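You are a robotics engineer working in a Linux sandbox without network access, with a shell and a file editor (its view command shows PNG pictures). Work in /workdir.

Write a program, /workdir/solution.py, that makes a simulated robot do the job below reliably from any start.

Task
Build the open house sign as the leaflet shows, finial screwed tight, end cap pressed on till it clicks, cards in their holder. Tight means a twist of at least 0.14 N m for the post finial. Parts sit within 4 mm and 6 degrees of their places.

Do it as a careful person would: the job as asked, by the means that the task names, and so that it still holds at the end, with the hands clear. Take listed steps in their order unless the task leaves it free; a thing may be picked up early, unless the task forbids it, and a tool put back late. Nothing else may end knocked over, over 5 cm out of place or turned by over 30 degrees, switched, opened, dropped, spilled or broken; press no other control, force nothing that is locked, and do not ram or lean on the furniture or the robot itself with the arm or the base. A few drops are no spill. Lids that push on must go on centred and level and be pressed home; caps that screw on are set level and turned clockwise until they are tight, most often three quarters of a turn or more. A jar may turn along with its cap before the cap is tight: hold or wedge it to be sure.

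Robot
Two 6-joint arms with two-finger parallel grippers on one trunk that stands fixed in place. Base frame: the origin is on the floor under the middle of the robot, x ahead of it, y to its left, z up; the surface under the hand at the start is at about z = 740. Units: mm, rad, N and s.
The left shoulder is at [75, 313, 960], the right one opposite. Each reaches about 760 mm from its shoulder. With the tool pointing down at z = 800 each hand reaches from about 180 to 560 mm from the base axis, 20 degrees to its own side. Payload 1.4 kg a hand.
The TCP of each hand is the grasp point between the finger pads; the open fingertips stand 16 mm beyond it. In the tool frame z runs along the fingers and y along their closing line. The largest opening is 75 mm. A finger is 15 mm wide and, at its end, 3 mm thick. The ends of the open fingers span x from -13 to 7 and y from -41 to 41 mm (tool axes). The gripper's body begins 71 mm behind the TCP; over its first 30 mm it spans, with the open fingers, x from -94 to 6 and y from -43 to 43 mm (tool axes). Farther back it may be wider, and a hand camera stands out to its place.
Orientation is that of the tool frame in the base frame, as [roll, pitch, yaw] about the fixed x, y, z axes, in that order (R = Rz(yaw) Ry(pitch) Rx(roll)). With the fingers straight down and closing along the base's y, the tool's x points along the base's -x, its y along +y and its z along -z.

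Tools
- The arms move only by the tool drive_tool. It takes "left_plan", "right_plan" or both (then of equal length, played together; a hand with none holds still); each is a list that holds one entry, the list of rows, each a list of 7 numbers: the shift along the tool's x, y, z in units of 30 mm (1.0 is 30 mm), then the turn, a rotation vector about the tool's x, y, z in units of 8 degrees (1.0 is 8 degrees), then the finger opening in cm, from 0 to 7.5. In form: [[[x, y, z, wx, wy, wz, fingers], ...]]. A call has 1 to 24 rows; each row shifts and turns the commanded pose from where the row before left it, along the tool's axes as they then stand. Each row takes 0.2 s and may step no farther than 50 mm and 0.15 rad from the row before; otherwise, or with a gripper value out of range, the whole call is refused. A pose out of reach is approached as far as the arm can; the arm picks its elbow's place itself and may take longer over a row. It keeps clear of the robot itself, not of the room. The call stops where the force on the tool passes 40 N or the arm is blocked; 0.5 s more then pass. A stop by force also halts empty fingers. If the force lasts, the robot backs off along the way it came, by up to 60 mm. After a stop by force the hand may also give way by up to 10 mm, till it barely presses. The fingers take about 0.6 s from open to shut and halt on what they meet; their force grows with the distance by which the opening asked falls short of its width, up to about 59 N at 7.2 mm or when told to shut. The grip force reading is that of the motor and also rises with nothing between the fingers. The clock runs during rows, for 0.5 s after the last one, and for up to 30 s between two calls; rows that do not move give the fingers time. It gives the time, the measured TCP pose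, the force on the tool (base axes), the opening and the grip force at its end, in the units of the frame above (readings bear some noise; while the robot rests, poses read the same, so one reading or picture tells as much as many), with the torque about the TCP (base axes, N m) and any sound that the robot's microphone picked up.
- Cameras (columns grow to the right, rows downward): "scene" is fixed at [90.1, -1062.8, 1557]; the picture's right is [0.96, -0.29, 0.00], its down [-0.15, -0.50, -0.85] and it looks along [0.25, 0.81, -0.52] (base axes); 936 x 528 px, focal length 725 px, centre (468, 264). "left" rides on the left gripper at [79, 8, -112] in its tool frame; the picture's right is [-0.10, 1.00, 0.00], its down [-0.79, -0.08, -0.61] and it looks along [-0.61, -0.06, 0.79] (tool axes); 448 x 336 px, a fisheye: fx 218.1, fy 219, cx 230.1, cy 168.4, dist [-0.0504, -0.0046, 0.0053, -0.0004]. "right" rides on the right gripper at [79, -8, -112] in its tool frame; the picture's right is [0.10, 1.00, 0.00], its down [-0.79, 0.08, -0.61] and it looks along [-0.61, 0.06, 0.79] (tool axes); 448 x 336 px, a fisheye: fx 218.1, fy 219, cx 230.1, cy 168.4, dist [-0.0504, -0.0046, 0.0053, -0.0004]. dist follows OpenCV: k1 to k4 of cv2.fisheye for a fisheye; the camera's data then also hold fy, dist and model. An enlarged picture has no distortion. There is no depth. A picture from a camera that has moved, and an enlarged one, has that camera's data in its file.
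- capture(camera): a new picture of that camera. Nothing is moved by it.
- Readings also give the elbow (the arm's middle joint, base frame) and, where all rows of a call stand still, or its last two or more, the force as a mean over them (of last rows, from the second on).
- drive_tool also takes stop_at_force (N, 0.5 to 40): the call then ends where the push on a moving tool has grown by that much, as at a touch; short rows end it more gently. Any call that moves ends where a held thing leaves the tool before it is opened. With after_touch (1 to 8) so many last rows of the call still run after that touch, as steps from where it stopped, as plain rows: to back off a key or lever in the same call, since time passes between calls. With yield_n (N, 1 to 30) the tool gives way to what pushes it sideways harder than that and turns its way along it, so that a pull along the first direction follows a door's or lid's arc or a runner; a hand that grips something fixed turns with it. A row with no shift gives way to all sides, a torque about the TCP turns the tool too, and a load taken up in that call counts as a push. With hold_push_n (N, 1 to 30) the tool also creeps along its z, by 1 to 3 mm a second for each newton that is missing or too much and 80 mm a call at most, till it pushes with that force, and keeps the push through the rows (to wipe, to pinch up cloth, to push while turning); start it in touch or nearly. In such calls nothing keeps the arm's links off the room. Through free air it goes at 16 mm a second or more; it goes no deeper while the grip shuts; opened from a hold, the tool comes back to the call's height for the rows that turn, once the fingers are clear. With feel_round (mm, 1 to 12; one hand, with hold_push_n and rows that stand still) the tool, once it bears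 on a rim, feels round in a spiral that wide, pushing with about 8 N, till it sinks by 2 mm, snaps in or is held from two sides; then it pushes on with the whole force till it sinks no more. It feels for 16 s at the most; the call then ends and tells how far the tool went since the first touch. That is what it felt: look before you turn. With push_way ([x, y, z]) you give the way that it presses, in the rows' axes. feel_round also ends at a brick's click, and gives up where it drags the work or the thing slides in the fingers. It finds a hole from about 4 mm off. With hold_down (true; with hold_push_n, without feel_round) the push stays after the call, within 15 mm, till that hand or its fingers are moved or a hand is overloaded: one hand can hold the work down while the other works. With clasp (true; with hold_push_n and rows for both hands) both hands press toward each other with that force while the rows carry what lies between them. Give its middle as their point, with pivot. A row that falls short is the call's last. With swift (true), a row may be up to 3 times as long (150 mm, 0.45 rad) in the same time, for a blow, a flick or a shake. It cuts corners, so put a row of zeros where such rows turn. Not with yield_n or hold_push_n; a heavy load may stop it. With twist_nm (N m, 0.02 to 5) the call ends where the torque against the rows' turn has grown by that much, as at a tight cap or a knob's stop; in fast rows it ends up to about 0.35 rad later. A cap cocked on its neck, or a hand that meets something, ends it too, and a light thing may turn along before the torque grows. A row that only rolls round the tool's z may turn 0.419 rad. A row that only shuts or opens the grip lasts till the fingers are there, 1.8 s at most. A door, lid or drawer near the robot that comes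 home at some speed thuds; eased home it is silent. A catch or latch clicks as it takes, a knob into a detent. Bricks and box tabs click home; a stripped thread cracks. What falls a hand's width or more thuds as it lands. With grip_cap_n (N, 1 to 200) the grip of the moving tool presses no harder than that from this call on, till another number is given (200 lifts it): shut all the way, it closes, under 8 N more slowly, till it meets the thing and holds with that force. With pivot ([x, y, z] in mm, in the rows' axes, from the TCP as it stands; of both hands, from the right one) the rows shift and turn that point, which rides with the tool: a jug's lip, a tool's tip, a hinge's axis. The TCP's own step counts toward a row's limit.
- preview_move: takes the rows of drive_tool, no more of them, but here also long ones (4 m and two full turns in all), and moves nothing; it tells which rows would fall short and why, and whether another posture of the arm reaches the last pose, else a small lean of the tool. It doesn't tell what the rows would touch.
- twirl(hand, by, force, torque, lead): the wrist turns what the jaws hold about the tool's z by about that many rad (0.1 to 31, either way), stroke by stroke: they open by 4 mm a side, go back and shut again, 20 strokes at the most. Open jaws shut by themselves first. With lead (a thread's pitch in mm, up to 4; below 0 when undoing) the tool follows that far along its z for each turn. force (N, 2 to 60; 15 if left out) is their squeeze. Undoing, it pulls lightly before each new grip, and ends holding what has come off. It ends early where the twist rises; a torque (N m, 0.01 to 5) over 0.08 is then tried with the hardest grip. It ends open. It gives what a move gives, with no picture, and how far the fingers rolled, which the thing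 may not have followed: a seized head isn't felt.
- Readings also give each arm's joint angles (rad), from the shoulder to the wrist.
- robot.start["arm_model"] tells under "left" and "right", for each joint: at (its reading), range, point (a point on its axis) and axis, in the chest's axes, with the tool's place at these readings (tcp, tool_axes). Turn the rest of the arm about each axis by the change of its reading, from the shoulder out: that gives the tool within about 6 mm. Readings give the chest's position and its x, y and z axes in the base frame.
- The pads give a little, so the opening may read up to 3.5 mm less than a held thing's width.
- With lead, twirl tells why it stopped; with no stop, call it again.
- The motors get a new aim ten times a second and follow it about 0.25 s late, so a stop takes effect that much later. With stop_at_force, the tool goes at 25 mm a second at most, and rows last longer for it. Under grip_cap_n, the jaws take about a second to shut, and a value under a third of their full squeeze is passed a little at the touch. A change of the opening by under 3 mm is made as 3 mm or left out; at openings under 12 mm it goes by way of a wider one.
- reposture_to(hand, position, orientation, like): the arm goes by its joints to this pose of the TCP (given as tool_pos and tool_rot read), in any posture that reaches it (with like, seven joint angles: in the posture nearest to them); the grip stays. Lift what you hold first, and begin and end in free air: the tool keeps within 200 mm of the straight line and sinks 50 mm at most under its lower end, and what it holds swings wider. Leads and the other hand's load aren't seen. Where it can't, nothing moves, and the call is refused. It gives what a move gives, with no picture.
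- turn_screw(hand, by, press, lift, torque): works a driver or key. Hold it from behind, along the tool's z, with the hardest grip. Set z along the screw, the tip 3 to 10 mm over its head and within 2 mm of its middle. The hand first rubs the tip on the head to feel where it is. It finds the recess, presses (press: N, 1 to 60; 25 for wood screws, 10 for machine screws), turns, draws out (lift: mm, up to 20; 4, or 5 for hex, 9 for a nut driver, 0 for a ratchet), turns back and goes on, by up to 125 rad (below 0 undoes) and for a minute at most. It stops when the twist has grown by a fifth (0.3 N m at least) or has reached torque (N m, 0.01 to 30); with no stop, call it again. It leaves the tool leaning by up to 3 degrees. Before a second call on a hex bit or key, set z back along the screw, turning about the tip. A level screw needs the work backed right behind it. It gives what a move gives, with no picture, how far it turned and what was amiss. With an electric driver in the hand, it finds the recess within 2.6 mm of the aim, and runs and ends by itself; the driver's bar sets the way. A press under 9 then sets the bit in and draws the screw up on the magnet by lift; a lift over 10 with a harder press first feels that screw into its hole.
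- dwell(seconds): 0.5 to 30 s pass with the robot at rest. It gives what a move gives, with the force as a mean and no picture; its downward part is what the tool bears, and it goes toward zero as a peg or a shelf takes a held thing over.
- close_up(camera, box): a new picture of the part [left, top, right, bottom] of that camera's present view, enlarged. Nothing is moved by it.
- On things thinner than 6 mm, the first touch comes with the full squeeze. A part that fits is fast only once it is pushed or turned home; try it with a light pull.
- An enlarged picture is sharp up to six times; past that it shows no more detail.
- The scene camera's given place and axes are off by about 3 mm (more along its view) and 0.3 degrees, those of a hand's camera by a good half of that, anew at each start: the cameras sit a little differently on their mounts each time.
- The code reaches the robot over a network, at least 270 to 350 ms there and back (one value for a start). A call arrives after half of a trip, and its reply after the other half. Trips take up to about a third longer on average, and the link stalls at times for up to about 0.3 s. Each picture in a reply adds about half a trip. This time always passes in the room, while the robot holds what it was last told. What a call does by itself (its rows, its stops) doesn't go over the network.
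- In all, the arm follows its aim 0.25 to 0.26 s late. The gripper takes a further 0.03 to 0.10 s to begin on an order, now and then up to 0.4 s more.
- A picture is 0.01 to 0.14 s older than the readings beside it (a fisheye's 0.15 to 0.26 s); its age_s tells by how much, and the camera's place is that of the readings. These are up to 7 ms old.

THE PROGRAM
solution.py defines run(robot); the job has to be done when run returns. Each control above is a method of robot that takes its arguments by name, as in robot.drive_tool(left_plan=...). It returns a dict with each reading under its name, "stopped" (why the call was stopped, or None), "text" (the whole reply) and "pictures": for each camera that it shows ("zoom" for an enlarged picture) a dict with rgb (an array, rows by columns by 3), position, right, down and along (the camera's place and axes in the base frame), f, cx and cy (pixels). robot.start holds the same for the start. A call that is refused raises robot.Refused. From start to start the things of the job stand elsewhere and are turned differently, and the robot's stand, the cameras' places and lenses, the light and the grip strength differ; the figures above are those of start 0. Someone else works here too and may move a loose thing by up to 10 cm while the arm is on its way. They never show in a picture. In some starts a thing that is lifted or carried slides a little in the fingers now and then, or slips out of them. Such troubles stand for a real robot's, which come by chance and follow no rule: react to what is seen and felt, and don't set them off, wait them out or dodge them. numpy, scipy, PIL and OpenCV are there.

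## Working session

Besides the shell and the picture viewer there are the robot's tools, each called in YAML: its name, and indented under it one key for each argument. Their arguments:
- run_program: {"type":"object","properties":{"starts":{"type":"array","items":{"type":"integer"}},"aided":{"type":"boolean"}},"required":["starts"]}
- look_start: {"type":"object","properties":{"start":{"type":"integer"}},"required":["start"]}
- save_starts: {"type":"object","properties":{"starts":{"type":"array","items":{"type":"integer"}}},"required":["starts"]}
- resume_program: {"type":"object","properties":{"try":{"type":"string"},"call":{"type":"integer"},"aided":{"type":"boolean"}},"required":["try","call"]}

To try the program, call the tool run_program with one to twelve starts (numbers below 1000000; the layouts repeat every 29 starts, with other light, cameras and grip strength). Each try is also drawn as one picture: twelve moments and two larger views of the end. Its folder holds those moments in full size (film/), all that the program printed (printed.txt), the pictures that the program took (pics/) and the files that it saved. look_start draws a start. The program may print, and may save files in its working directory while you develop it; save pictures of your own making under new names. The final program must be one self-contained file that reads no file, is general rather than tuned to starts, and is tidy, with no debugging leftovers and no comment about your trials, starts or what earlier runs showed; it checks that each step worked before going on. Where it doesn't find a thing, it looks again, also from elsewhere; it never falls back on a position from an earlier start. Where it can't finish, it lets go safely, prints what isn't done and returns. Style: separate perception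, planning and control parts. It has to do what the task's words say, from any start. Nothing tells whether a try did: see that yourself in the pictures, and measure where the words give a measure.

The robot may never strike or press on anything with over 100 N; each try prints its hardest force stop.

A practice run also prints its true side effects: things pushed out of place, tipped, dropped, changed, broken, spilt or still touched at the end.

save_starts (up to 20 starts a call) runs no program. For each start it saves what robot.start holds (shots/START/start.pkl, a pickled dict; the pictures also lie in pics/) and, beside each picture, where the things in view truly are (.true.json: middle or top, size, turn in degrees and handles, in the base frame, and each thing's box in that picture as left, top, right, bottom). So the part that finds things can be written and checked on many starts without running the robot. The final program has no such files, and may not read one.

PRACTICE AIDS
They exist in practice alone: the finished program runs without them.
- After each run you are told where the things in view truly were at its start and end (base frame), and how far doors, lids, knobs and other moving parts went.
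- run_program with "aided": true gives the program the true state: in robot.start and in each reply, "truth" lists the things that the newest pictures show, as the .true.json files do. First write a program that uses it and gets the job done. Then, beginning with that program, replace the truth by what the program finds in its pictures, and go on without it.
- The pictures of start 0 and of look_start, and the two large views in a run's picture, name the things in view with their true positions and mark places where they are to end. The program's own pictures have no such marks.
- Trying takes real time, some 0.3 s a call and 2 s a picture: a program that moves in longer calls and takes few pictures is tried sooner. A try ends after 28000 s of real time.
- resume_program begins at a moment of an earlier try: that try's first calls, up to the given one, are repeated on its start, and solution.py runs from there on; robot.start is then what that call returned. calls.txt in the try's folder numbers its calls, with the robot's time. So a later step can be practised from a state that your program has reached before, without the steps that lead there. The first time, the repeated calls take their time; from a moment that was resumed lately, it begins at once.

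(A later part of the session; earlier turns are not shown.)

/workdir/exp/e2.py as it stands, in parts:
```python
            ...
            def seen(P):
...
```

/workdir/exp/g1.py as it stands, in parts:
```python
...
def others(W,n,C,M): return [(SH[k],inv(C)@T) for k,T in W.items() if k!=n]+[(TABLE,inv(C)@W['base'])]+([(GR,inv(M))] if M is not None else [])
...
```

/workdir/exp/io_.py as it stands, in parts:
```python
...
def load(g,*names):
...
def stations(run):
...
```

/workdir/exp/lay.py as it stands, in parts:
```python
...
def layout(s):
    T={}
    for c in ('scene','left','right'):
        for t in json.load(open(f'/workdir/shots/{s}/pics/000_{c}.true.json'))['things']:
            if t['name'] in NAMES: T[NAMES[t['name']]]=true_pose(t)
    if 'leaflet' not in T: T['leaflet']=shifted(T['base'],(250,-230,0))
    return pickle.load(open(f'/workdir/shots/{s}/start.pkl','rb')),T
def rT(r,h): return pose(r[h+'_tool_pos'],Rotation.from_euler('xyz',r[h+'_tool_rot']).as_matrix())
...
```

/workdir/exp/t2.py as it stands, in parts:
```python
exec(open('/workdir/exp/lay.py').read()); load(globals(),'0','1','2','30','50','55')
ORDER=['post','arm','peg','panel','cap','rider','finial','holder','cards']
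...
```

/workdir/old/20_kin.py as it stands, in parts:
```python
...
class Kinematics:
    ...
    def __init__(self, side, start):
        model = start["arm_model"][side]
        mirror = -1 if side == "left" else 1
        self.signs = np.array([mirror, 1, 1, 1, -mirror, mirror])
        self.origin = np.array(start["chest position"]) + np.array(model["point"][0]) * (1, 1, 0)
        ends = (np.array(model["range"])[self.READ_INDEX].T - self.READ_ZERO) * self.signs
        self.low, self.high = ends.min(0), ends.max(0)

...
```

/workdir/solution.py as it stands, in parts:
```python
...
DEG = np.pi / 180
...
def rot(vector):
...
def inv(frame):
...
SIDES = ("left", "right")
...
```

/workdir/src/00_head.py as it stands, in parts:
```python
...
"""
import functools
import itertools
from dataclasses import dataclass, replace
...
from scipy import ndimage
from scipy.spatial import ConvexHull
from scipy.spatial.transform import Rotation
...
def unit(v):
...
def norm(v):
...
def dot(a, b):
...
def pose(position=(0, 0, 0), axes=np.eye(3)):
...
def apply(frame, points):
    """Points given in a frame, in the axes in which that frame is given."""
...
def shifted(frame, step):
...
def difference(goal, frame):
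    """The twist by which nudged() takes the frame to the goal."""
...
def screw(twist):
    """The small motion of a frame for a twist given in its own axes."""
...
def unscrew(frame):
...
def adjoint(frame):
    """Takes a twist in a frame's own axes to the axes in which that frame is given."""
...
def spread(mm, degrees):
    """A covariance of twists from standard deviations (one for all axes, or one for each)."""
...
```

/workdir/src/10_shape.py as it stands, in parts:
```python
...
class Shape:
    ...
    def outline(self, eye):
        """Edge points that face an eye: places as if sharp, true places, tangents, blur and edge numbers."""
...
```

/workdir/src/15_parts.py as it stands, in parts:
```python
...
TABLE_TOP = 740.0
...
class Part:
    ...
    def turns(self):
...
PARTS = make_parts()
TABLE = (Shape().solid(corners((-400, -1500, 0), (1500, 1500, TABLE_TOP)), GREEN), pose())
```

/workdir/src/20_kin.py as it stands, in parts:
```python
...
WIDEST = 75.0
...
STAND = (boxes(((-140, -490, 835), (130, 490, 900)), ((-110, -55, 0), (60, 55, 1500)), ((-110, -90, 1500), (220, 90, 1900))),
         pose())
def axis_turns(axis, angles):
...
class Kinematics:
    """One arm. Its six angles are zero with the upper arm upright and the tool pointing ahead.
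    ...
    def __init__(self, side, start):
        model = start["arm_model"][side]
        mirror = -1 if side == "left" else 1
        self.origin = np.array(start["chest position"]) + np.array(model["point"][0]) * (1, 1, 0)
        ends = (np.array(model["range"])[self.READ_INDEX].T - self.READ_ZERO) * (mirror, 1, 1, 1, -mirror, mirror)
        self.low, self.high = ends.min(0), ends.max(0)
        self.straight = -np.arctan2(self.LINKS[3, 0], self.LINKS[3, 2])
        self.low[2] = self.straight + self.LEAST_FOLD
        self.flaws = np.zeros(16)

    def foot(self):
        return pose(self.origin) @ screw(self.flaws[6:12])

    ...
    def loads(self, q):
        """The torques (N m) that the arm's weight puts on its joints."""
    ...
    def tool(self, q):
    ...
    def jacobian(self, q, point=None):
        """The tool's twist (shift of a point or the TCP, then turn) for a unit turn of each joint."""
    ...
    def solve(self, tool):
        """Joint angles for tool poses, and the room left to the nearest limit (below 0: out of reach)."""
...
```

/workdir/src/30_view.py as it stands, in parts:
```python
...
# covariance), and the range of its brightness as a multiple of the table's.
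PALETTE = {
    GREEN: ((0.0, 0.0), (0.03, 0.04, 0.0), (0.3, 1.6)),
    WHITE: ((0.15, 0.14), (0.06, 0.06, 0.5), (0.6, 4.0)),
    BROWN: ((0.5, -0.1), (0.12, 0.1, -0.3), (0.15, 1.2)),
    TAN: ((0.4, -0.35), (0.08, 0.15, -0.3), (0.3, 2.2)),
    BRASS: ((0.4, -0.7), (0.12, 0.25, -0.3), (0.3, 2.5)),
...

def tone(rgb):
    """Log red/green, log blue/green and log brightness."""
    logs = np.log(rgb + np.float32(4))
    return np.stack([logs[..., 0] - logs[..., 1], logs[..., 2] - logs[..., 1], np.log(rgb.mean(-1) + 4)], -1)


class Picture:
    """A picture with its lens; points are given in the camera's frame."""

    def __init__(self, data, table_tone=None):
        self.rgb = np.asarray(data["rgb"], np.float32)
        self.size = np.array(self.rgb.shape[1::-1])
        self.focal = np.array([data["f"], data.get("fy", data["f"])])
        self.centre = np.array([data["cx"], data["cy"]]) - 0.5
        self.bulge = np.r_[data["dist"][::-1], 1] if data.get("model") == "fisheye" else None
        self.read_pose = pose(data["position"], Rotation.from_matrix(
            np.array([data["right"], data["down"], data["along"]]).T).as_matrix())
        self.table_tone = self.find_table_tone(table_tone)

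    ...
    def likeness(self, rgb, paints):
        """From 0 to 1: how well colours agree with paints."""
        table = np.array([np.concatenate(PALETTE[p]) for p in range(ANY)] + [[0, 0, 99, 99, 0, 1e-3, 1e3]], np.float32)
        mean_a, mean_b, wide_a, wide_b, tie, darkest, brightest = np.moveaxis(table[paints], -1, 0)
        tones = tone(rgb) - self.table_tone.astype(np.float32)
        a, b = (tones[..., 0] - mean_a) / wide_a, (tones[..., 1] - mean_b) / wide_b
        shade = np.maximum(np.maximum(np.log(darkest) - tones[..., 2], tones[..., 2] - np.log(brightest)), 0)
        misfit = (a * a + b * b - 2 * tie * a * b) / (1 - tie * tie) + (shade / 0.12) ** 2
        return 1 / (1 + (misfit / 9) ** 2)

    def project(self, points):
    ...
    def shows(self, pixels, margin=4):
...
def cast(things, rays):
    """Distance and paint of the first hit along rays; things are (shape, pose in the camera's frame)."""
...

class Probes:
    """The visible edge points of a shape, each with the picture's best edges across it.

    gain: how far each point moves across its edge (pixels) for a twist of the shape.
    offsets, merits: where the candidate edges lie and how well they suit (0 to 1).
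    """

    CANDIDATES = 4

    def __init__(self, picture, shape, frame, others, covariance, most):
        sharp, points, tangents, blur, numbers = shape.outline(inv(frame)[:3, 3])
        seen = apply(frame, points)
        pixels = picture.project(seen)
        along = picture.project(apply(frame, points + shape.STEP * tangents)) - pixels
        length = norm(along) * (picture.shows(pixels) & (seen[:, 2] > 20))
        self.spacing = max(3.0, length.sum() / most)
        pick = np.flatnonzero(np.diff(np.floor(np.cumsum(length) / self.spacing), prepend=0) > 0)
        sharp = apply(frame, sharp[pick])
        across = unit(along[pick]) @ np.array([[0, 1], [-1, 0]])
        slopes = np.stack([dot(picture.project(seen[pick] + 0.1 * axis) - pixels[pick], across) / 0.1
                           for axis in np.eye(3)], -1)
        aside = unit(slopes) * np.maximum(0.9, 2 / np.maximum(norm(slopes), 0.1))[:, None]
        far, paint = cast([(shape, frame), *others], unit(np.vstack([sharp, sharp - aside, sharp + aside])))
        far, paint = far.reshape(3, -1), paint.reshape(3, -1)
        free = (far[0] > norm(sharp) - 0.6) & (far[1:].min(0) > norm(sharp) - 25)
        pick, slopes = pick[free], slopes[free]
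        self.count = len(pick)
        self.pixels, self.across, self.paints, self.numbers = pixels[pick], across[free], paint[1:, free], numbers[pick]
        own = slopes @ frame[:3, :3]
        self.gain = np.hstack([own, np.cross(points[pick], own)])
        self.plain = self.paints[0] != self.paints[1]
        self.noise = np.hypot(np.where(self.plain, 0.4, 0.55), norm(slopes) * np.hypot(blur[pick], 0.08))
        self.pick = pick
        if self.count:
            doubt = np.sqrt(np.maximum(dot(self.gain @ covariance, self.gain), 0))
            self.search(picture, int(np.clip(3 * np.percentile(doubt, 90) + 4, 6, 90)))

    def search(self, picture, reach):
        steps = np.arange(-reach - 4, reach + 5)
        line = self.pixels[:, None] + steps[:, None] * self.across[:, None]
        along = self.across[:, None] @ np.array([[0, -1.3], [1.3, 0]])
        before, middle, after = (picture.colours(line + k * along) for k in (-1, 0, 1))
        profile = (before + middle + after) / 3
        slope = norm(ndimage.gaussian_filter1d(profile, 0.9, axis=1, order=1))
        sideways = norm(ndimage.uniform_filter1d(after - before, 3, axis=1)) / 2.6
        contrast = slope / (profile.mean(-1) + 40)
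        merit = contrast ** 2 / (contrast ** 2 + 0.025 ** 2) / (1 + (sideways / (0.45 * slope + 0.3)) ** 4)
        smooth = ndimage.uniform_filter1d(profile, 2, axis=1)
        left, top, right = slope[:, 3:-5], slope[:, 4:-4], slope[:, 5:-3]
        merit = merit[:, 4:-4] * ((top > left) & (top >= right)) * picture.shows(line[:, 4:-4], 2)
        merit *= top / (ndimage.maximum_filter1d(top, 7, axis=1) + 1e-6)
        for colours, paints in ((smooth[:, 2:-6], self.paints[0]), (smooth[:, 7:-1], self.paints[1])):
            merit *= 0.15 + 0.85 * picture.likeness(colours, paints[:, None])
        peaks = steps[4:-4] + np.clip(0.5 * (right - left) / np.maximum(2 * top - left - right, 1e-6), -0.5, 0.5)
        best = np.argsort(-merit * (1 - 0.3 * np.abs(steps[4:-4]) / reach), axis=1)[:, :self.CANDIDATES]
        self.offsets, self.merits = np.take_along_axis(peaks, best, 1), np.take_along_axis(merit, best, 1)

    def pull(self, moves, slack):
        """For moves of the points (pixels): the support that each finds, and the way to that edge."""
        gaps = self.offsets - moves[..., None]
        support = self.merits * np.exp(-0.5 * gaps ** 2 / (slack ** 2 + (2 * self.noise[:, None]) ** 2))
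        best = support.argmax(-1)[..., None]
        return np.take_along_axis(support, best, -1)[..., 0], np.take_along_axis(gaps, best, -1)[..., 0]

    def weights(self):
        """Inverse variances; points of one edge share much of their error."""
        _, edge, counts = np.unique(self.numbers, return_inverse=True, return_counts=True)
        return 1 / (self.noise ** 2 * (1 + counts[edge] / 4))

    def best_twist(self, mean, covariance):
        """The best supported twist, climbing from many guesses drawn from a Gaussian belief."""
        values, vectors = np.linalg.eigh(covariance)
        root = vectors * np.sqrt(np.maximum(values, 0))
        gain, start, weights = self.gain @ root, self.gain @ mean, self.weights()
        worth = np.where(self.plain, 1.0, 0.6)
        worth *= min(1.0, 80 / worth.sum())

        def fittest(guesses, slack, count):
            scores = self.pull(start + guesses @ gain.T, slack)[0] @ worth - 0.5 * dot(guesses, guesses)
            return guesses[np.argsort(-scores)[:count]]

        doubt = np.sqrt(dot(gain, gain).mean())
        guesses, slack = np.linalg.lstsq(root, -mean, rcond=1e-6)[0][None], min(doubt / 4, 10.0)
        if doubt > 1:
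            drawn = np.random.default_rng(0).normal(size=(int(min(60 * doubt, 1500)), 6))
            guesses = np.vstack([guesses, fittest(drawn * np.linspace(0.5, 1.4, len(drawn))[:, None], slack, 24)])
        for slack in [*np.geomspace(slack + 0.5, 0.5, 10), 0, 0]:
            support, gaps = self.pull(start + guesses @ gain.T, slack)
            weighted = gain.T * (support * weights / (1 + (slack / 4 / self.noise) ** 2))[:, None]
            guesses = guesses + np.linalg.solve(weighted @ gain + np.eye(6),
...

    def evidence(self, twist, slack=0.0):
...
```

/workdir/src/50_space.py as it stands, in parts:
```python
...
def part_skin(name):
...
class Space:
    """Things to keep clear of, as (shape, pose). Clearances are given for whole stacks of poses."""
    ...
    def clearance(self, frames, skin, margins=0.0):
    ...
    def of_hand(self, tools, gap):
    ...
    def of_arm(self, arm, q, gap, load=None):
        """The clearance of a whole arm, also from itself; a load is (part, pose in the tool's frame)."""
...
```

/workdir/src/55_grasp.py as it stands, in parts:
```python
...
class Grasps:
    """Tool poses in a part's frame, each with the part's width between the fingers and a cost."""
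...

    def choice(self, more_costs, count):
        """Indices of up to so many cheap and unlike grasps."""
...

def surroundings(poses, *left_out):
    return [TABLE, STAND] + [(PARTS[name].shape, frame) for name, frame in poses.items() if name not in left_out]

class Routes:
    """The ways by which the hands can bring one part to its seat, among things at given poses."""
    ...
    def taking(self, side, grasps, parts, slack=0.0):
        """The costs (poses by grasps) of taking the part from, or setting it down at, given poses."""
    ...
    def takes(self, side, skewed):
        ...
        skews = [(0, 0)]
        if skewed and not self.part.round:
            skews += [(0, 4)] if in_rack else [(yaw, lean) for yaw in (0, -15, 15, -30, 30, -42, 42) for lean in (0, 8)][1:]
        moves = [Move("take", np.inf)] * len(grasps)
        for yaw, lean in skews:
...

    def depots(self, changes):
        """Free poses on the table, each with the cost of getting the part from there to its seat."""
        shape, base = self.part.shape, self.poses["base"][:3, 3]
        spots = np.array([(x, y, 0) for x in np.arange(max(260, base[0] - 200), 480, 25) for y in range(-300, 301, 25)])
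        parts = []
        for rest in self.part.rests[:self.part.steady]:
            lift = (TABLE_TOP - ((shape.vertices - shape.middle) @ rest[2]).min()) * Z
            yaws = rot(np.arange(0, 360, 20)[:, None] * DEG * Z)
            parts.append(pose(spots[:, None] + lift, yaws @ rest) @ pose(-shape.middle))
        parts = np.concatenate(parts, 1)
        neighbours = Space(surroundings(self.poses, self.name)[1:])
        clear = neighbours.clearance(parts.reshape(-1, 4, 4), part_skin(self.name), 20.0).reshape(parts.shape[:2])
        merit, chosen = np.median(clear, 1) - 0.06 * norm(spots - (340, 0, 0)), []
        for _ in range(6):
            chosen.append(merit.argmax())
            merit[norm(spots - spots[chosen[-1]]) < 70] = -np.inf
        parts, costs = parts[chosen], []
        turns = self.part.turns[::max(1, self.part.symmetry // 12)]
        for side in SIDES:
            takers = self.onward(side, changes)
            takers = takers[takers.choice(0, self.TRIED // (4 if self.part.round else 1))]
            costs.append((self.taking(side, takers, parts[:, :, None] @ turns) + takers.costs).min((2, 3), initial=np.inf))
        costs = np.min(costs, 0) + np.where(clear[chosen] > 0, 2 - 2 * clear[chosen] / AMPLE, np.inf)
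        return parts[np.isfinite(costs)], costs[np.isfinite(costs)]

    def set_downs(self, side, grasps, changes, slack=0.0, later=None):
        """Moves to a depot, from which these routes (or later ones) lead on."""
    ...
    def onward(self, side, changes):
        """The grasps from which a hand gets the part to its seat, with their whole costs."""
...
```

```bash
cd /workdir && python3 - <<'E'
p='src/55_grasp.py'; s=open(p).read()
a=s.index("    def depots(self"); b=s.index("    def set_downs(")
s=s[:a]+'''    def depots(self, changes):
        """Free poses on the table, each with the cost of getting the part from there to its seat."""
        shape, nearest = self.part.shape, max(260, self.poses["base"][0, 3] - 190)
        spots = np.array([(x, y, 0) for x in np.arange(nearest, nearest + 200, 25) for y in range(-300, 301, 25)])
        neighbours, found = Space(surroundings(self.poses, self.name)[1:]), []
        for rest in self.part.rests[:self.part.steady]:
            lying = resting(self.name, rest)
            parts = pose(spots[:, None], rot(np.arange(0, 360, 20)[:, None] * DEG * Z)) @ lying
            clear = neighbours.clearance(parts.reshape(-1, 4, 4), part_skin(self.name), 20.0).reshape(parts.shape[:2])
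            merit, chosen = np.median(clear, 1) - 0.06 * norm(spots - (340, 0, 0)), []
            for _ in range(6):
                chosen.append(merit.argmax())
                merit[norm(spots - spots[chosen[-1]]) < 70] = -np.inf
            parts, clear = parts[chosen][clear[chosen] > 0], clear[chosen][clear[chosen] > 0]
            costs = np.full(len(parts), np.inf)
            for side in SIDES:
                takers = self.onward(side, changes).repeated(self.part.turns[:1 if rest[2, 2] > 0.99 else None])
                takers = takers[Space([TABLE]).of_hand(lying @ takers.tools, 40) > 0.5]
                takers = takers[takers.choice(0, self.TRIED)]
                costs = np.minimum(costs, (self.taking(side, takers, parts) + takers.costs).min(1, initial=np.inf))
            found.append((parts, costs + 2 - 2 * clear / AMPLE))
        parts, costs = map(np.concatenate, zip(*found))
        return parts[np.isfinite(costs)], costs[np.isfinite(costs)]

'''+s[b:]
s=s.replace("shape, nearest = self.part.shape, max(","nearest = max(")
s=s.replace('''    def choice(self''','''    def repeated(self, turns):
        return Grasps((turns[:, None] @ self.tools).reshape(-1, 4, 4), np.tile(self.widths, len(turns)),
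                      np.tile(self.costs, len(turns)))

    def choice(self''')
s=s.replace('''        if skewed and not self.part.round:
            skews += [(0, 4)] if in_rack else [(yaw, lean) for yaw in (0, -15, 15, -30, 30, -42, 42) for lean in (0, 8)][1:]
''','''        if skewed and (in_rack or self.part.round):
            skews += [(0, 4)] if in_rack else [(0, 8), (0, 16)]
        elif skewed:
            skews = itertools.product((0, -15, 15, -30, 30, -42, 42), (0, 8))
''')
open(p,'w').write(s)
p='src/15_parts.py'; s=open(p).read()
s=s.rstrip()+'''


def resting(name, rest):
    """The pose of a part that rests on the table with its middle over the origin."""
    shape = PARTS[name].shape
    return pose((TABLE_TOP - ((shape.vertices - shape.middle) @ rest[2]).min()) * Z, rest) @ pose(-shape.middle)


'''
open(p,'w').write(s)
p='exp/lay.py'; s=open(p).read()
s=s.replace("(250,-230,0)","(290,-250,0)"); open(p,'w').write(s)
E
export OMP_NUM_THREADS=1 OPENBLAS_NUM_THREADS=1; (timeout 550 python3 exp/t2.py 0 1 2 3 4 5 6 7 > /tmp/a 2>&1 & timeout 550 python3 exp/t2.py 8 9 10 11 12 13 14 >/tmp/b 2>&1; wait); cat /tmp/a /tmp/b | grep -e inf -e rror
```

```text
1 [ 470. -175.] pos:L3 arm:R2 peg:L2 pan:L9H cap:R5 rid:L18H [rid early inf pl2] fin:R3 hol:R7 car:R11~15S 9s
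2 [ 470. -125.] pos:R4 arm:R2 peg:R8S pan:R16H [pan early inf pl1] cap:R5 rid:L5 fin:R5 [hol early inf pl99] car:R6 9s
3 [470. -25.] pos:L3 arm:R2 peg:L2 pan:L7H cap:R4 rid:L3 [fin early inf pl2] hol:L4 car:L3 5s
5 [520. -75.] pos:L4 arm:R3 peg:L3 pan:L16H [pan early inf pl6] cap:R5 rid:L11H fin:R3 hol:R12S car:L3 6s
6 [ 470. -175.] pos:L2 arm:R2 peg:R8S pan:L10H cap:R5 rid:L18H [rid early inf pl2] fin:R6 hol:R10~15 car:R18~42S [car early 16 pl2] 9s
9 [570. -25.] pos:L5 arm:R11H [peg early inf pl4] pan:L14H [pan early inf pl6] [cap early 18 pl1] rid:L11H fin:R2 [hol early inf pl4] car:L3 10s
12 [470. -75.] pos:R3 arm:R2 peg:L2 pan:L9H cap:R5 rid:L15~4H [rid early inf pl1] fin:R4 hol:R15S [hol early 15 pl7] car:L3 5s
13 [ 520. -225.] pos:R2 arm:R6 [peg early inf pl2] pan:R24H [pan early inf pl9] cap:R6 [rid early inf pl99] fin:R3 hol:R29~43S [hol early 16 pl4] car:R19~30S [car early 18 pl3] 14s
14 [520. -25.] pos:L2 arm:R3 peg:L12S pan:L8H cap:R4 rid:L10H [fin early inf pl2] hol:R12S car:L4 7s
```

```bash
cd /workdir && cat > exp/t3.py <<'E'
exec(open('/workdir/exp/lay.py').read()); load(globals(),'0','1','2','30')
log=pickle.load(open('runs/006_start0/log.pkl','rb')); st=log[0][2]
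for h in SIDES:
    K=Kinematics(h,st); m=-1 if h=='left' else 1; D=[];seen=set()
    for n,k,r in log:
        if h+'_tool_pos' in r and tuple(r[h+'_tool_pos']) not in seen:
            seen.add(tuple(r[h+'_tool_pos']))
            q=(np.array(r[h+'_joint angles'])[K.READ_INDEX]-K.READ_ZERO)*(m,1,1,1,-m,m); D.append(difference(rT(r,h),K.tool(q))*[1,1,1,1e3,1e3,1e3])
    D=np.array(D); print(len(D),D.mean(0),D.std(0))
    _,tr,S=stations('006_start0'); M=np.array([unscrew(inv(inv(rT(st,h))@Picture(st['pictures'][h]).read_pose)@inv(rT(s['read'],h))@Picture(s['full']).read_pose)*[1,1,1,1e3,1e3,1e3] for s in S if s['cam']==h]); print(M.mean(0),M.std(0))
    Q=lambda r:K.tool((np.array(r[h+'_joint angles'])[K.READ_INDEX]-K.READ_ZERO)*(m,1,1,1,-m,m))
    M=np.array([unscrew(inv(inv(Q(st))@Picture(st['pictures'][h]).read_pose)@inv(Q(s['read']))@Picture(s['full']).read_pose)*[1,1,1,1e3,1e3,1e3] for s in S if s['cam']==h]); print(M.mean(0),M.std(0))
print({k:v for k,v in S[3]['full'].items() if k!='rgb'}, st['arm_model']['right']['point'],[r['chest position'] for n,k,r in log[:30] if 'chest position' in r])
E
python3 exp/t3.py
```

```text
58 [-0.03  0.09 -0.16  0.19  0.12 -0.11] [0.22 0.23 0.26 0.69 0.95 1.01]
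[ 0.11  0.   -0.   -0.26 -0.6   0.08] [0.22 0.15 0.16 0.7  0.69 0.55]
[-0.05 -0.13 -0.25  0.35  0.97 -0.67] [0.21 0.19 0.24 0.6  0.98 0.93]
57 [ 0.12  0.04 -0.14 -0.03  0.02 -0.32] [0.19 0.23 0.26 0.96 0.94 0.98]
[ 0.07 -0.28 -0.22  0.11  0.08  0.07] [0.15 0.18 0.16 0.65 0.7  0.64]
[-0.04 -0.24 -0.46  0.55  1.02 -0.6 ] [0.16 0.24 0.24 0.89 0.72 0.53]
{'position': array([ 371.5,   95.4, 1091.2]), 'right': array([-0.95,  0.27, -0.16]), 'down': array([0.22, 0.94, 0.27]), 'along': array([ 0.23,  0.22, -0.95]), 'f': 218.1, 'cx': 230.1, 'cy': 168.4, 'fy': 219.0, 'dist': array([-0.05, -0.  ,  0.01, -0.  ]), 'model': 'fisheye', 'age_s': 0.222} [[60.0, -300.0, -40.9], [74.1, -285.8, 0.0], [74.1, -285.8, 0.0], [135.7, -224.4, 249.3], [313.1, -47.2, 277.0], [341.4, -19.0, 203.3], [313.8, -46.9, 167.7]] [[-0.0, -0.1, 960.1], [-0.0, -0.1, 960.1], [-0.0, -0.1, 960.1], [-0.0, -0.1, 960.1], [-0.0, -0.1, 960.1], [-0.0, -0.1, 960.1], [-0.0, -0.1, 960.1], [-0.0, -0.1, 960.1], [-0.0, -0.1, 960.1]]
```

```bash
cd /workdir && python3 - <<'E'
p='src/20_kin.py'; s=open(p).read()
s=s.replace('''        ends = (np.array(model["range"])[self.READ_INDEX].T - self.READ_ZERO) * (mirror, 1, 1, 1, -mirror, mirror)
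''','''        self.signs = np.array([mirror, 1, 1, 1, -mirror, mirror])
        ends = self.angles(np.transpose(model["range"]))
''').replace('''    def foot(self):''','''    def angles(self, readings):
        return (np.array(readings)[..., self.READ_INDEX] - self.READ_ZERO) * self.signs

    def foot(self):''')
open(p,'w').write(s)

p='src/30_view.py'; s=open(p).read()
a=s.index("PALETTE = {"); b=s.index("def tone(")
s=s[:a]+'''PALETTE = np.array([np.concatenate(row) for _, row in sorted({
    GREEN: ((0.0, 0.0), (0.03, 0.035, 0.0), (0.35, 1.5)),
    WHITE: ((0.115, 0.10), (0.035, 0.045, 0.2), (0.58, 3.0)),
    BROWN: ((0.35, -0.07), (0.08, 0.08, -0.5), (0.22, 0.85)),
    TAN: ((0.30, -0.26), (0.06, 0.1, -0.6), (0.36, 1.6)),
    BRASS: ((0.29, -0.58), (0.09, 0.17, -0.3), (0.35, 2.2)),
    TEAL: ((-0.25, 0.15), (0.17, 0.08, -0.6), (0.25, 1.0)),
    RED: ((0.95, -0.15), (0.24, 0.16, -0.3), (0.3, 1.3)),
    BLACK: ((0.11, 0.1), (0.055, 0.075, 0.2), (0.1, 0.55)),
    LABEL: ((0.25, -0.31), (0.05, 0.09, -0.3), (0.55, 1.8)),
    ANY: ((0.0, 0.0), (99, 99, 0.0), (1e-3, 1e3)),
}.items())], np.float32)


'''+s[b:]
s=s.replace('''        table = np.array([np.concatenate(PALETTE[p]) for p in range(ANY)] + [[0, 0, 99, 99, 0, 1e-3, 1e3]], np.float32)
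''','').replace("table[paints]","PALETTE[paints]")
a=s.index("class Probes:")
s=s[:a]+'''class Probes:
    """The visible edge points of a shape, each with the picture's best edges across it.

    gain: how far each point moves across its edge (pixels) for a twist of the shape.
    offsets, merits: where the candidate edges lie and how well they suit (0 to 1).
    worth: how surely an edge is to be seen there.
    """

    CANDIDATES = 4

    def __init__(self, picture, shape, frame, others, covariance, most):
        sharp, points, tangents, blur, numbers = shape.outline(inv(frame)[:3, 3])
        seen = apply(frame, points)
        pixels = picture.project(seen)
        along = picture.project(apply(frame, points + shape.STEP * tangents)) - pixels
        length = norm(along) * (picture.shows(pixels) & (seen[:, 2] > 20))
        spacing = max(3.0, length.sum() / most)
        pick = np.flatnonzero(np.diff(np.floor(np.cumsum(length) / spacing), prepend=0) > 0)
        self.count = len(pick)
        if not self.count:
            return
        sharp = apply(frame, sharp[pick])
        across = unit(along[pick]) @ np.array([[0, 1], [-1, 0]])
        slopes = np.stack([dot(picture.project(seen[pick] + 0.1 * axis) - pixels[pick], across) / 0.1
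                           for axis in np.eye(3)], -1)
        aside = unit(slopes) * np.maximum(0.9, 2 / np.maximum(norm(slopes), 0.1))[:, None]
        far, paint = cast([(shape, frame), *others], unit(np.vstack([sharp, sharp - aside, sharp + aside])))
        far, paint = far.reshape(3, -1), paint.reshape(3, -1)
        free = (far[0] > norm(sharp) - 0.6) & (far[1:].min(0) > norm(sharp) - 25)
        pick, slopes, paints = pick[free], slopes[free], paint[1:, free]
        self.count = len(pick)
        if not self.count:
            return
        self.pixels, own, plain = pixels[pick], slopes @ frame[:3, :3], paints[0] != paints[1]
        self.gain = np.hstack([own, np.cross(points[pick], own)])
        self.worth = np.where(plain, 1.0, 0.45)
        self.noise = np.hypot(np.where(plain, 0.4, 0.55), norm(slopes) * np.hypot(blur[pick], 0.08))
        _, edge, counts = np.unique(numbers[pick], return_inverse=True, return_counts=True)
        self.weights = 1 / (self.noise ** 2 * (1 + counts[edge] / 4))  # one edge's points share much of their error
        doubt = np.sqrt(np.maximum(dot(self.gain @ covariance, self.gain), 0))
        self.search(picture, across[free], paints, int(np.clip(3 * np.percentile(doubt, 90) + 4, 6, 90)))

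    def search(self, picture, across, paints, reach):
        steps = np.arange(-reach - 4, reach + 5)
        line = self.pixels[:, None] + steps[:, None] * across[:, None]
        along = across[:, None] @ np.array([[0, -1.3], [1.3, 0]])
        before, middle, after = (picture.colours(line + k * along) for k in (-1, 0, 1))
        profile = (before + middle + after) / 3
        slope = norm(ndimage.gaussian_filter1d(profile, 0.9, axis=1, order=1))
        sideways = norm(ndimage.uniform_filter1d(after - before, 3, axis=1)) / 2.6
        contrast = slope / (profile.mean(-1) + 40)
        merit = contrast ** 2 / (contrast ** 2 + 0.02 ** 2) / (1 + (sideways / (0.45 * slope + 0.3)) ** 4)
        smooth = ndimage.uniform_filter1d(profile, 2, axis=1)
        left, top, right = slope[:, 3:-5], slope[:, 4:-4], slope[:, 5:-3]
        merit = merit[:, 4:-4] * ((top > left) & (top >= right)) * picture.shows(line[:, 4:-4], 2)
        merit *= top / (ndimage.maximum_filter1d(top, 7, axis=1) + 1e-6)
        for colours, paint in ((smooth[:, 2:-6], paints[0]), (smooth[:, 7:-1], paints[1])):
            merit *= 0.15 + 0.85 * picture.likeness(colours, paint[:, None])
        peaks = steps[4:-4] + np.clip(0.5 * (right - left) / np.maximum(2 * top - left - right, 1e-6), -0.5, 0.5)
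        best = np.argsort(-merit * (1 - 0.3 * np.abs(steps[4:-4]) / reach), axis=1)[:, :self.CANDIDATES]
        self.offsets, self.merits = np.take_along_axis(peaks, best, 1), np.take_along_axis(merit, best, 1)


class Match:
    """The probes of several shapes and pictures, all moved by one vector of errors."""

    def __init__(self, probes, twists):
        """twists: for each set of probes, the matrix that turns the errors into its shape's twist."""
        self.gain = np.vstack([each.gain @ twist for each, twist in zip(probes, twists)])
        self.offsets, self.merits, self.noise, self.weights, self.worth = (
            np.concatenate([getattr(each, field) for each in probes]).astype(np.float32)
            for field in ("offsets", "merits", "noise", "weights", "worth"))

    def pull(self, moves, slack=0.0):
        """For moves of the points (pixels): the support that each finds, and the way to that edge."""
        moves, sharpness = moves.astype(np.float32), -0.5 / (np.float32(slack) ** 2 + (2 * self.noise) ** 2)
        support, gaps = np.zeros_like(moves), np.zeros_like(moves)
        for offsets, merits in zip(self.offsets.T, self.merits.T):
            here = merits * np.exp(np.maximum(sharpness * (offsets - moves) ** 2, -30))
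            support, gaps = np.maximum(here, support), np.where(here > support, offsets - moves, gaps)
        return support, gaps

    def best_errors(self, covariance, present, searching):
        """The best supported errors under a Gaussian belief; the probes were laid at the present ones.

        A search climbs from many drawn guesses, else it climbs from the present errors alone.
        """
        values, vectors = np.linalg.eigh(covariance)
        root = vectors * np.sqrt(np.maximum(values, 0))
        values, vectors = np.linalg.eigh(root.T @ (self.gain.T @ self.gain) @ root / len(self.gain))
        root = root @ vectors[:, values >= min(0.02 ** 2, values[-1])]
        gain, start, size = self.gain @ root, -self.gain @ present, root.shape[1]
        worth = self.worth * min(1.0, 120 / self.worth.sum())

        def fittest(guesses, slack, count):
            scores = self.pull(start + guesses @ gain.T, slack)[0] @ worth - 0.5 * dot(guesses, guesses)
            return guesses[np.argsort(-scores)[:count]]

        guesses, slack, doubt = np.linalg.lstsq(gain, -start, rcond=None)[0][None], 1.0, np.sqrt(abs(values.sum()))
        if searching and doubt > 1:
            drawn = np.random.default_rng(0).normal(size=(int(min(60 * doubt, 1200)), size))
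            drawn *= np.linspace(0.5, 1.5, len(drawn))[:, None] * (values[-size:] > 0.3)
            slack = min(doubt / 4, 10.0) + 0.5
            guesses = np.vstack([guesses, fittest(drawn, slack, 20)])
        for slack in [*np.geomspace(slack, 0.5, 9 if searching else 3), 0, 0]:
            support, gaps = self.pull(start + guesses @ gain.T, slack)
            weighted = gain.T * (support * self.weights / (1 + (slack / 4 / self.noise) ** 2))[:, None]
            guesses = guesses + np.linalg.solve(weighted @ gain + np.eye(size),
                                                weighted @ gaps[..., None] - guesses[..., None])[..., 0]
        return root @ fittest(guesses, 0, 1)[0]


'''
open(p,'w').write(s)
E
cat > src/35_belief.py <<'E'
# ======================================================================================
# Perception: what is known of where things are
# ======================================================================================

class Belief:
    """A tree of frames with one covariance of all their errors, each a twist in the frame's own axes."""

    def __init__(self):
        self.local, self.parent, self.slots = {}, {}, {}
        self.covariance = np.zeros((0, 0))

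    def enter(self, name, covariance):
        """Gives a name errors that are independent of all others."""
        if name not in self.slots:
            self.slots[name] = slice(len(self.covariance), len(self.covariance) + len(covariance))
            self.covariance = np.pad(self.covariance, (0, len(covariance)))
        slot = self.slots[name]
        self.covariance[slot, :] = self.covariance[:, slot] = 0
        self.loosen(name, covariance)

    def loosen(self, name, covariance):
        self.covariance[self.slots[name], self.slots[name]] += covariance

    def put(self, name, frame, covariance, parent=None):
        self.local[name], self.parent[name] = frame, parent
        self.enter(name, covariance)

    def forget(self, name):
        self.local.pop(name, None)
        self.parent.pop(name, None)

    def locate(self, name):
        """A frame's pose in the room, and its twist for each error."""
        if name is None:
            return pose(), np.zeros((6, len(self.covariance)))
        above, twist = self.locate(self.parent[name])
        twist = adjoint(inv(self.local[name])) @ twist
        twist[:, self.slots[name]] += np.eye(6)
        return above @ self.local[name], twist

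    def __getitem__(self, name):
        return self.locate(name)[0]

    def relative(self, name, to):
        (frame, twist), (origin, origin_twist) = self.locate(name), self.locate(to)
        return inv(origin) @ frame, twist - adjoint(inv(frame) @ origin) @ origin_twist

    def hang(self, name, parent):
        """From now on the frame moves with another parent."""
        frame, twist = self.relative(name, parent)
        change = np.eye(len(self.covariance))
        change[self.slots[name]] = twist
        self.local[name], self.parent[name], self.covariance = frame, parent, change @ self.covariance @ change.T

    def reframe(self, name, turn):
        """Describes a symmetric part by another of its equal poses."""
        change = np.eye(len(self.covariance))
        change[self.slots[name], self.slots[name]] = adjoint(inv(turn))
        self.local[name], self.covariance = self.local[name] @ turn, change @ self.covariance @ change.T

    def poses(self):
        return {name: self[name] for name in self.local if name in PARTS}

    def corrected(self, errors=None):
        """A copy with errors put right."""
        out = copy.deepcopy(self)
        if errors is not None:
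            out.correct(errors)
        return out

    def correct(self, errors):
        for name in self.local:
            self.local[name] = self.local[name] @ screw(errors[self.slots[name]])

    def adopt(self, other):
        self.__dict__.update(other.__dict__)


class RobotBelief(Belief):
    """A belief that also holds the hands, whose poses follow from the joints, and the cameras."""

    FLAWS = np.r_[np.array([0, 0.4, 0, 0, 0, 0]) * DEG, 0, 0, -1.6, np.array([0, -1, 0, 0.04, 0.04, 0.45, 0.95]) * DEG]
    FLAW_DOUBTS = np.r_[np.array([0.8, 0.8, 0.6, 2.2, 2, 5]) * DEG, 7, 6, 2.5,
                        np.array([0.2, 0.5, 0.1, 0.03, 0.03, 0.25, 0.4]) * DEG]
    HAND_DOUBT = spread(0.6, 0.12)

    def __init__(self, start):
        super().__init__()
        self.arms = {side: Kinematics(side, start) for side in SIDES}
        self.q, self.gap, self.wrists = {}, {}, {}
        self.put("scene camera", camera_pose(start["pictures"]["scene"]), spread((3, 3, 6), 0.3))
        for side, arm in self.arms.items():
            self.q[side] = arm.angles(start[f"{side}_joint angles"])
            mount = inv(arm.tool(self.q[side])) @ camera_pose(start["pictures"][side])
            arm.flaws = self.FLAWS.copy()
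            self.enter(f"{side} arm", np.diag(self.FLAW_DOUBTS ** 2))
            self.put(side, pose(), self.HAND_DOUBT, f"{side} arm")
            self.put(f"{side} camera", mount, spread(1.5, 0.2), side)
        self.read(start)

    def read(self, reply):
        """Takes in new readings. What the arm's model leaves unexplained changes as the arm moves."""
        for side, arm in self.arms.items():
            q, slot = arm.angles(reply[f"{side}_joint angles"]), self.slots[side]
            moved = np.abs(q - self.q[side]).max()
            if moved > 0:
                kept = 0.85 * np.exp(-moved / 0.3)
                self.covariance[slot, :] *= kept
                self.covariance[:, slot] *= kept
                self.loosen(side, (1 - kept ** 2) * self.HAND_DOUBT)
                self.local[side] = screw(kept * unscrew(self.local[side]))
            self.q[side], self.gap[side] = q, reply[f"{side}_finger_gap"]
        self.follow_joints()

    def follow_joints(self):
        for side, arm in self.arms.items():
            tool = arm.tool(self.q[side])
            joints = np.kron(np.eye(2), tool[:3, :3].T) @ arm.jacobian(self.q[side])
            sags = (joints * arm.loads(self.q[side]))[:, 1:5]
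            self.wrists[f"{side} arm"] = tool, np.hstack([joints, adjoint(inv(tool) @ arm.foot()), sags])

    def locate(self, name):
        if name not in self.wrists:
            return super().locate(name)
        twist = np.zeros((6, len(self.covariance)))
        tool, twist[:, self.slots[name]] = self.wrists[name]
        return tool, twist

    def correct(self, errors):
        super().correct(errors)
        for side, arm in self.arms.items():
            arm.flaws = arm.flaws + errors[self.slots[f"{side} arm"]]
        self.follow_joints()

    def bodies(self, side, boom=True):
        return self.arms[side].bodies(self.q[side], self.gap[side], boom)

    def load(self, side):
        """The part in a hand and its pose there."""
        return next(((name, self.local[name]) for name in PARTS if self.parent.get(name) == side), None)


@dataclass
class View:
    """A picture, the name of its camera's frame, and the robot's bodies as placed in that frame."""

    picture: Picture
    camera: str
    robot: list

    def things(self, belief, poses, *left_out):
        back = inv(belief[self.camera])
        return self.robot + [(shape, back @ frame) for shape, frame in surroundings(poses, *left_out)]


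@dataclass
class Sighting:
    """A belief fitted to pictures: how many edge points were to be seen, and the share that was found."""

    belief: Belief
    expected: float = 0.0
    found: float = 0.0


def surroundings(poses, *left_out):
    return [TABLE, STAND] + [(PARTS[name].shape, frame) for name, frame in poses.items() if name not in left_out]


def fit(belief, views, names, most=160):
    """Fits the edges of parts to pictures, correcting all that their places there depend on."""
    errors = np.zeros(len(belief.covariance))
    for attempt in range(3):
        now, probes, twists = belief.corrected(errors), [], []
        poses = now.poses()
        for view, name in itertools.product(views, names):
            frame, twist = now.relative(name, view.camera)
            doubt = twist @ belief.covariance @ twist.T / (30 if attempt else 1)
            each = Probes(view.picture, PARTS[name].shape, frame, view.things(now, poses, name), doubt, most)
            if each.count:
                probes, twists = probes + [each], twists + [twist]
        if not probes:
            return Sighting(belief)
        match = Match(probes, twists)
        step = match.best_errors(belief.covariance, errors, searching=not attempt) - errors
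        errors += step
        if np.abs(match.gain @ step).max() < 2:
            break
    support, after = match.pull(match.gain @ step)[0], belief.corrected(errors)
    information = (match.gain.T * support * match.weights) @ match.gain
    covariance = np.linalg.solve(np.eye(len(errors)) + belief.covariance @ information, belief.covariance)
    after.covariance = (covariance + covariance.T) / 2
    return Sighting(after, match.worth.sum(), support @ match.worth / match.worth.sum())


E
python3 - <<'E'
p='/workdir/src/55_grasp.py'; s=open(p).read()
a=s.index("def surroundings"); b=s.index("class Routes")
open(p,'w').write(s[:a]+s[b:])
p='/workdir/src/30_view.py'; s=open(p).read()
s=s.replace('''        self.read_pose = pose(data["position"], Rotation.from_matrix(
            np.array([data["right"], data["down"], data["along"]]).T).as_matrix())
''','').replace('''class Picture:''','''def camera_pose(data):
    axes = np.array([data["right"], data["down"], data["along"]]).T
    return pose(data["position"], Rotation.from_matrix(axes).as_matrix())


class Picture:''')
open(p,'w').write(s)
p='/workdir/src/00_head.py'; s=open(p).read()
s=s.replace("import functools\n","import copy\nimport functools\n").replace("from scipy.spatial import ConvexHull","from scipy.sparse.csgraph import dijkstra\nfrom scipy.spatial import ConvexHull"); open(p,'w').write(s)
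E
cat > src/52_path.py <<'E'
# ======================================================================================
# Planning: paths and viewpoints
# ======================================================================================

PARKED = {"left": np.array([0.35, -0.35, -0.1, 1.35, 0, 0]), "right": np.array([-0.35, -0.35, -0.1, 1.35, 0, 0])}
JOINT_LEVERS = np.array([450, 450, 380, 250, 190, 110])  # about how far the hand goes for a radian of each joint
CLUTTER = Space([(TABLE[0], pose(70 * Z))])              # loose things may have been moved anywhere below this


def joint_line(start, end, step):
    return np.linspace(start, end, int(norm((end - start) * JOINT_LEVERS) / step) + 2)


def find_path(arm, space, gap, load, start, goal):
    """Joint waypoints that keep well clear of everything, except close to both ends; None if there are none."""
    def clearances(q):
        return np.stack([each.of_arm(arm, q, gap, load) for each in (space, CLUTTER)], 1)

    ends = np.array([start, goal])
    end_clearances, end_places = clearances(ends) - (1.0, 6.0), arm.tool(ends)[:, :3, 3]

    def free(q):
        away = norm(arm.tool(q)[:, None, :3, 3] - end_places)
        needed = np.minimum((end_clearances + away[..., None] * (0.1, 0.2)).min(1), (14, 0))
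        return (clearances(q) >= needed).all(1)

    if free(joint_line(start, goal, 8)).all():
        return [goal]
    random = np.random.default_rng(0)
    for count in (120, 400):
        shares = np.clip(random.uniform(-0.4, 1.4, (count, 1)), 0, 1)
        scales = random.choice((0.08, 0.2, 0.5), (count, 1))
        nodes = start + shares * (goal - start) + scales * random.normal((0, -0.9, -0.4, 0, 0, 0), 0.7, (count, 6))
        nodes = np.clip(nodes, arm.low + 0.05, arm.high - 0.05)
        nodes = np.vstack([ends, nodes[free(nodes)]])
        lengths, sound = norm((nodes[:, None] - nodes) * JOINT_LEVERS) + 20, set()
        for _ in range(count):
            before = dijkstra(lengths, indices=1, return_predecessors=True)[1]
            if before[0] < 0:
                break
            chain = [0]
            while chain[-1] != 1:
                chain.append(before[chain[-1]])
            for a, b in zip(chain, chain[1:]):
                if (a, b) not in sound and not all(free(joint_line(nodes[a], nodes[b], step)).all() for step in (50, 8)):
                    lengths[[a, b], :] *= 1.1
                    lengths[:, [a, b]] *= 1.1
                    lengths[a, b] = lengths[b, a] = np.inf
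                    break
                sound.add((a, b))
            else:
                return list(nodes[chain[1:]])
    return None


def gazes(mount, eyes, targets, rolls):
    """Tool poses that put a hand's camera at eyes and show targets in the half of its picture free of fingers."""
    ahead = unit(np.asarray(targets, float) - eyes)
    sideways = unit(np.cross(ahead, -X - Z))
    axes = np.stack([np.cross(sideways, ahead), sideways, ahead], -1) @ axis_turns(2, rolls) @ rot(Y * 14 * DEG)
    return pose(eyes, axes) @ pose(-mount[:3, 3])


def viewpoints(belief, side, spots, hiding, keep_off, liking, reach=(170, 330)):
    """Joint angles, best first, from which a hand's camera sees spots.

    hiding may hide the spots, keep_off must not be touched, liking rates unit directions toward the camera.
    """
    arm, random, centre = belief.arms[side], np.random.default_rng(1), spots.mean(0)
    ways = unit(random.normal(size=(6000, 3)))
    distances = reach[0] + (reach[1] - reach[0]) * random.exponential(0.6, len(ways))
    eyes = centre + ways * distances[:, None]
    q, room = arm.solve(gazes(belief.local[f"{side} camera"], eyes, centre, random.uniform(-2.2, 2.2, len(ways))))
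    q, ways, distances, eyes = (values[room > 0.08] for values in (q, ways, distances, eyes))
    seen = np.mean([cast([(shape, shifted(frame, -spot)) for shape, frame in hiding], unit(eyes - spot))[0] > distances
                    for spot in spots], 0)
    merit = 4 * seen + liking(ways) - distances / 220 - norm((q - belief.q[side]) * JOINT_LEVERS) / 2500
    q = q[np.argsort(-merit)[:300]]
    return q[(Space(keep_off).of_arm(arm, q, WIDEST) >= AMPLE - 3) & (CLUTTER.of_arm(arm, q, WIDEST) > 0)]


E
```

```text
(no output)
```

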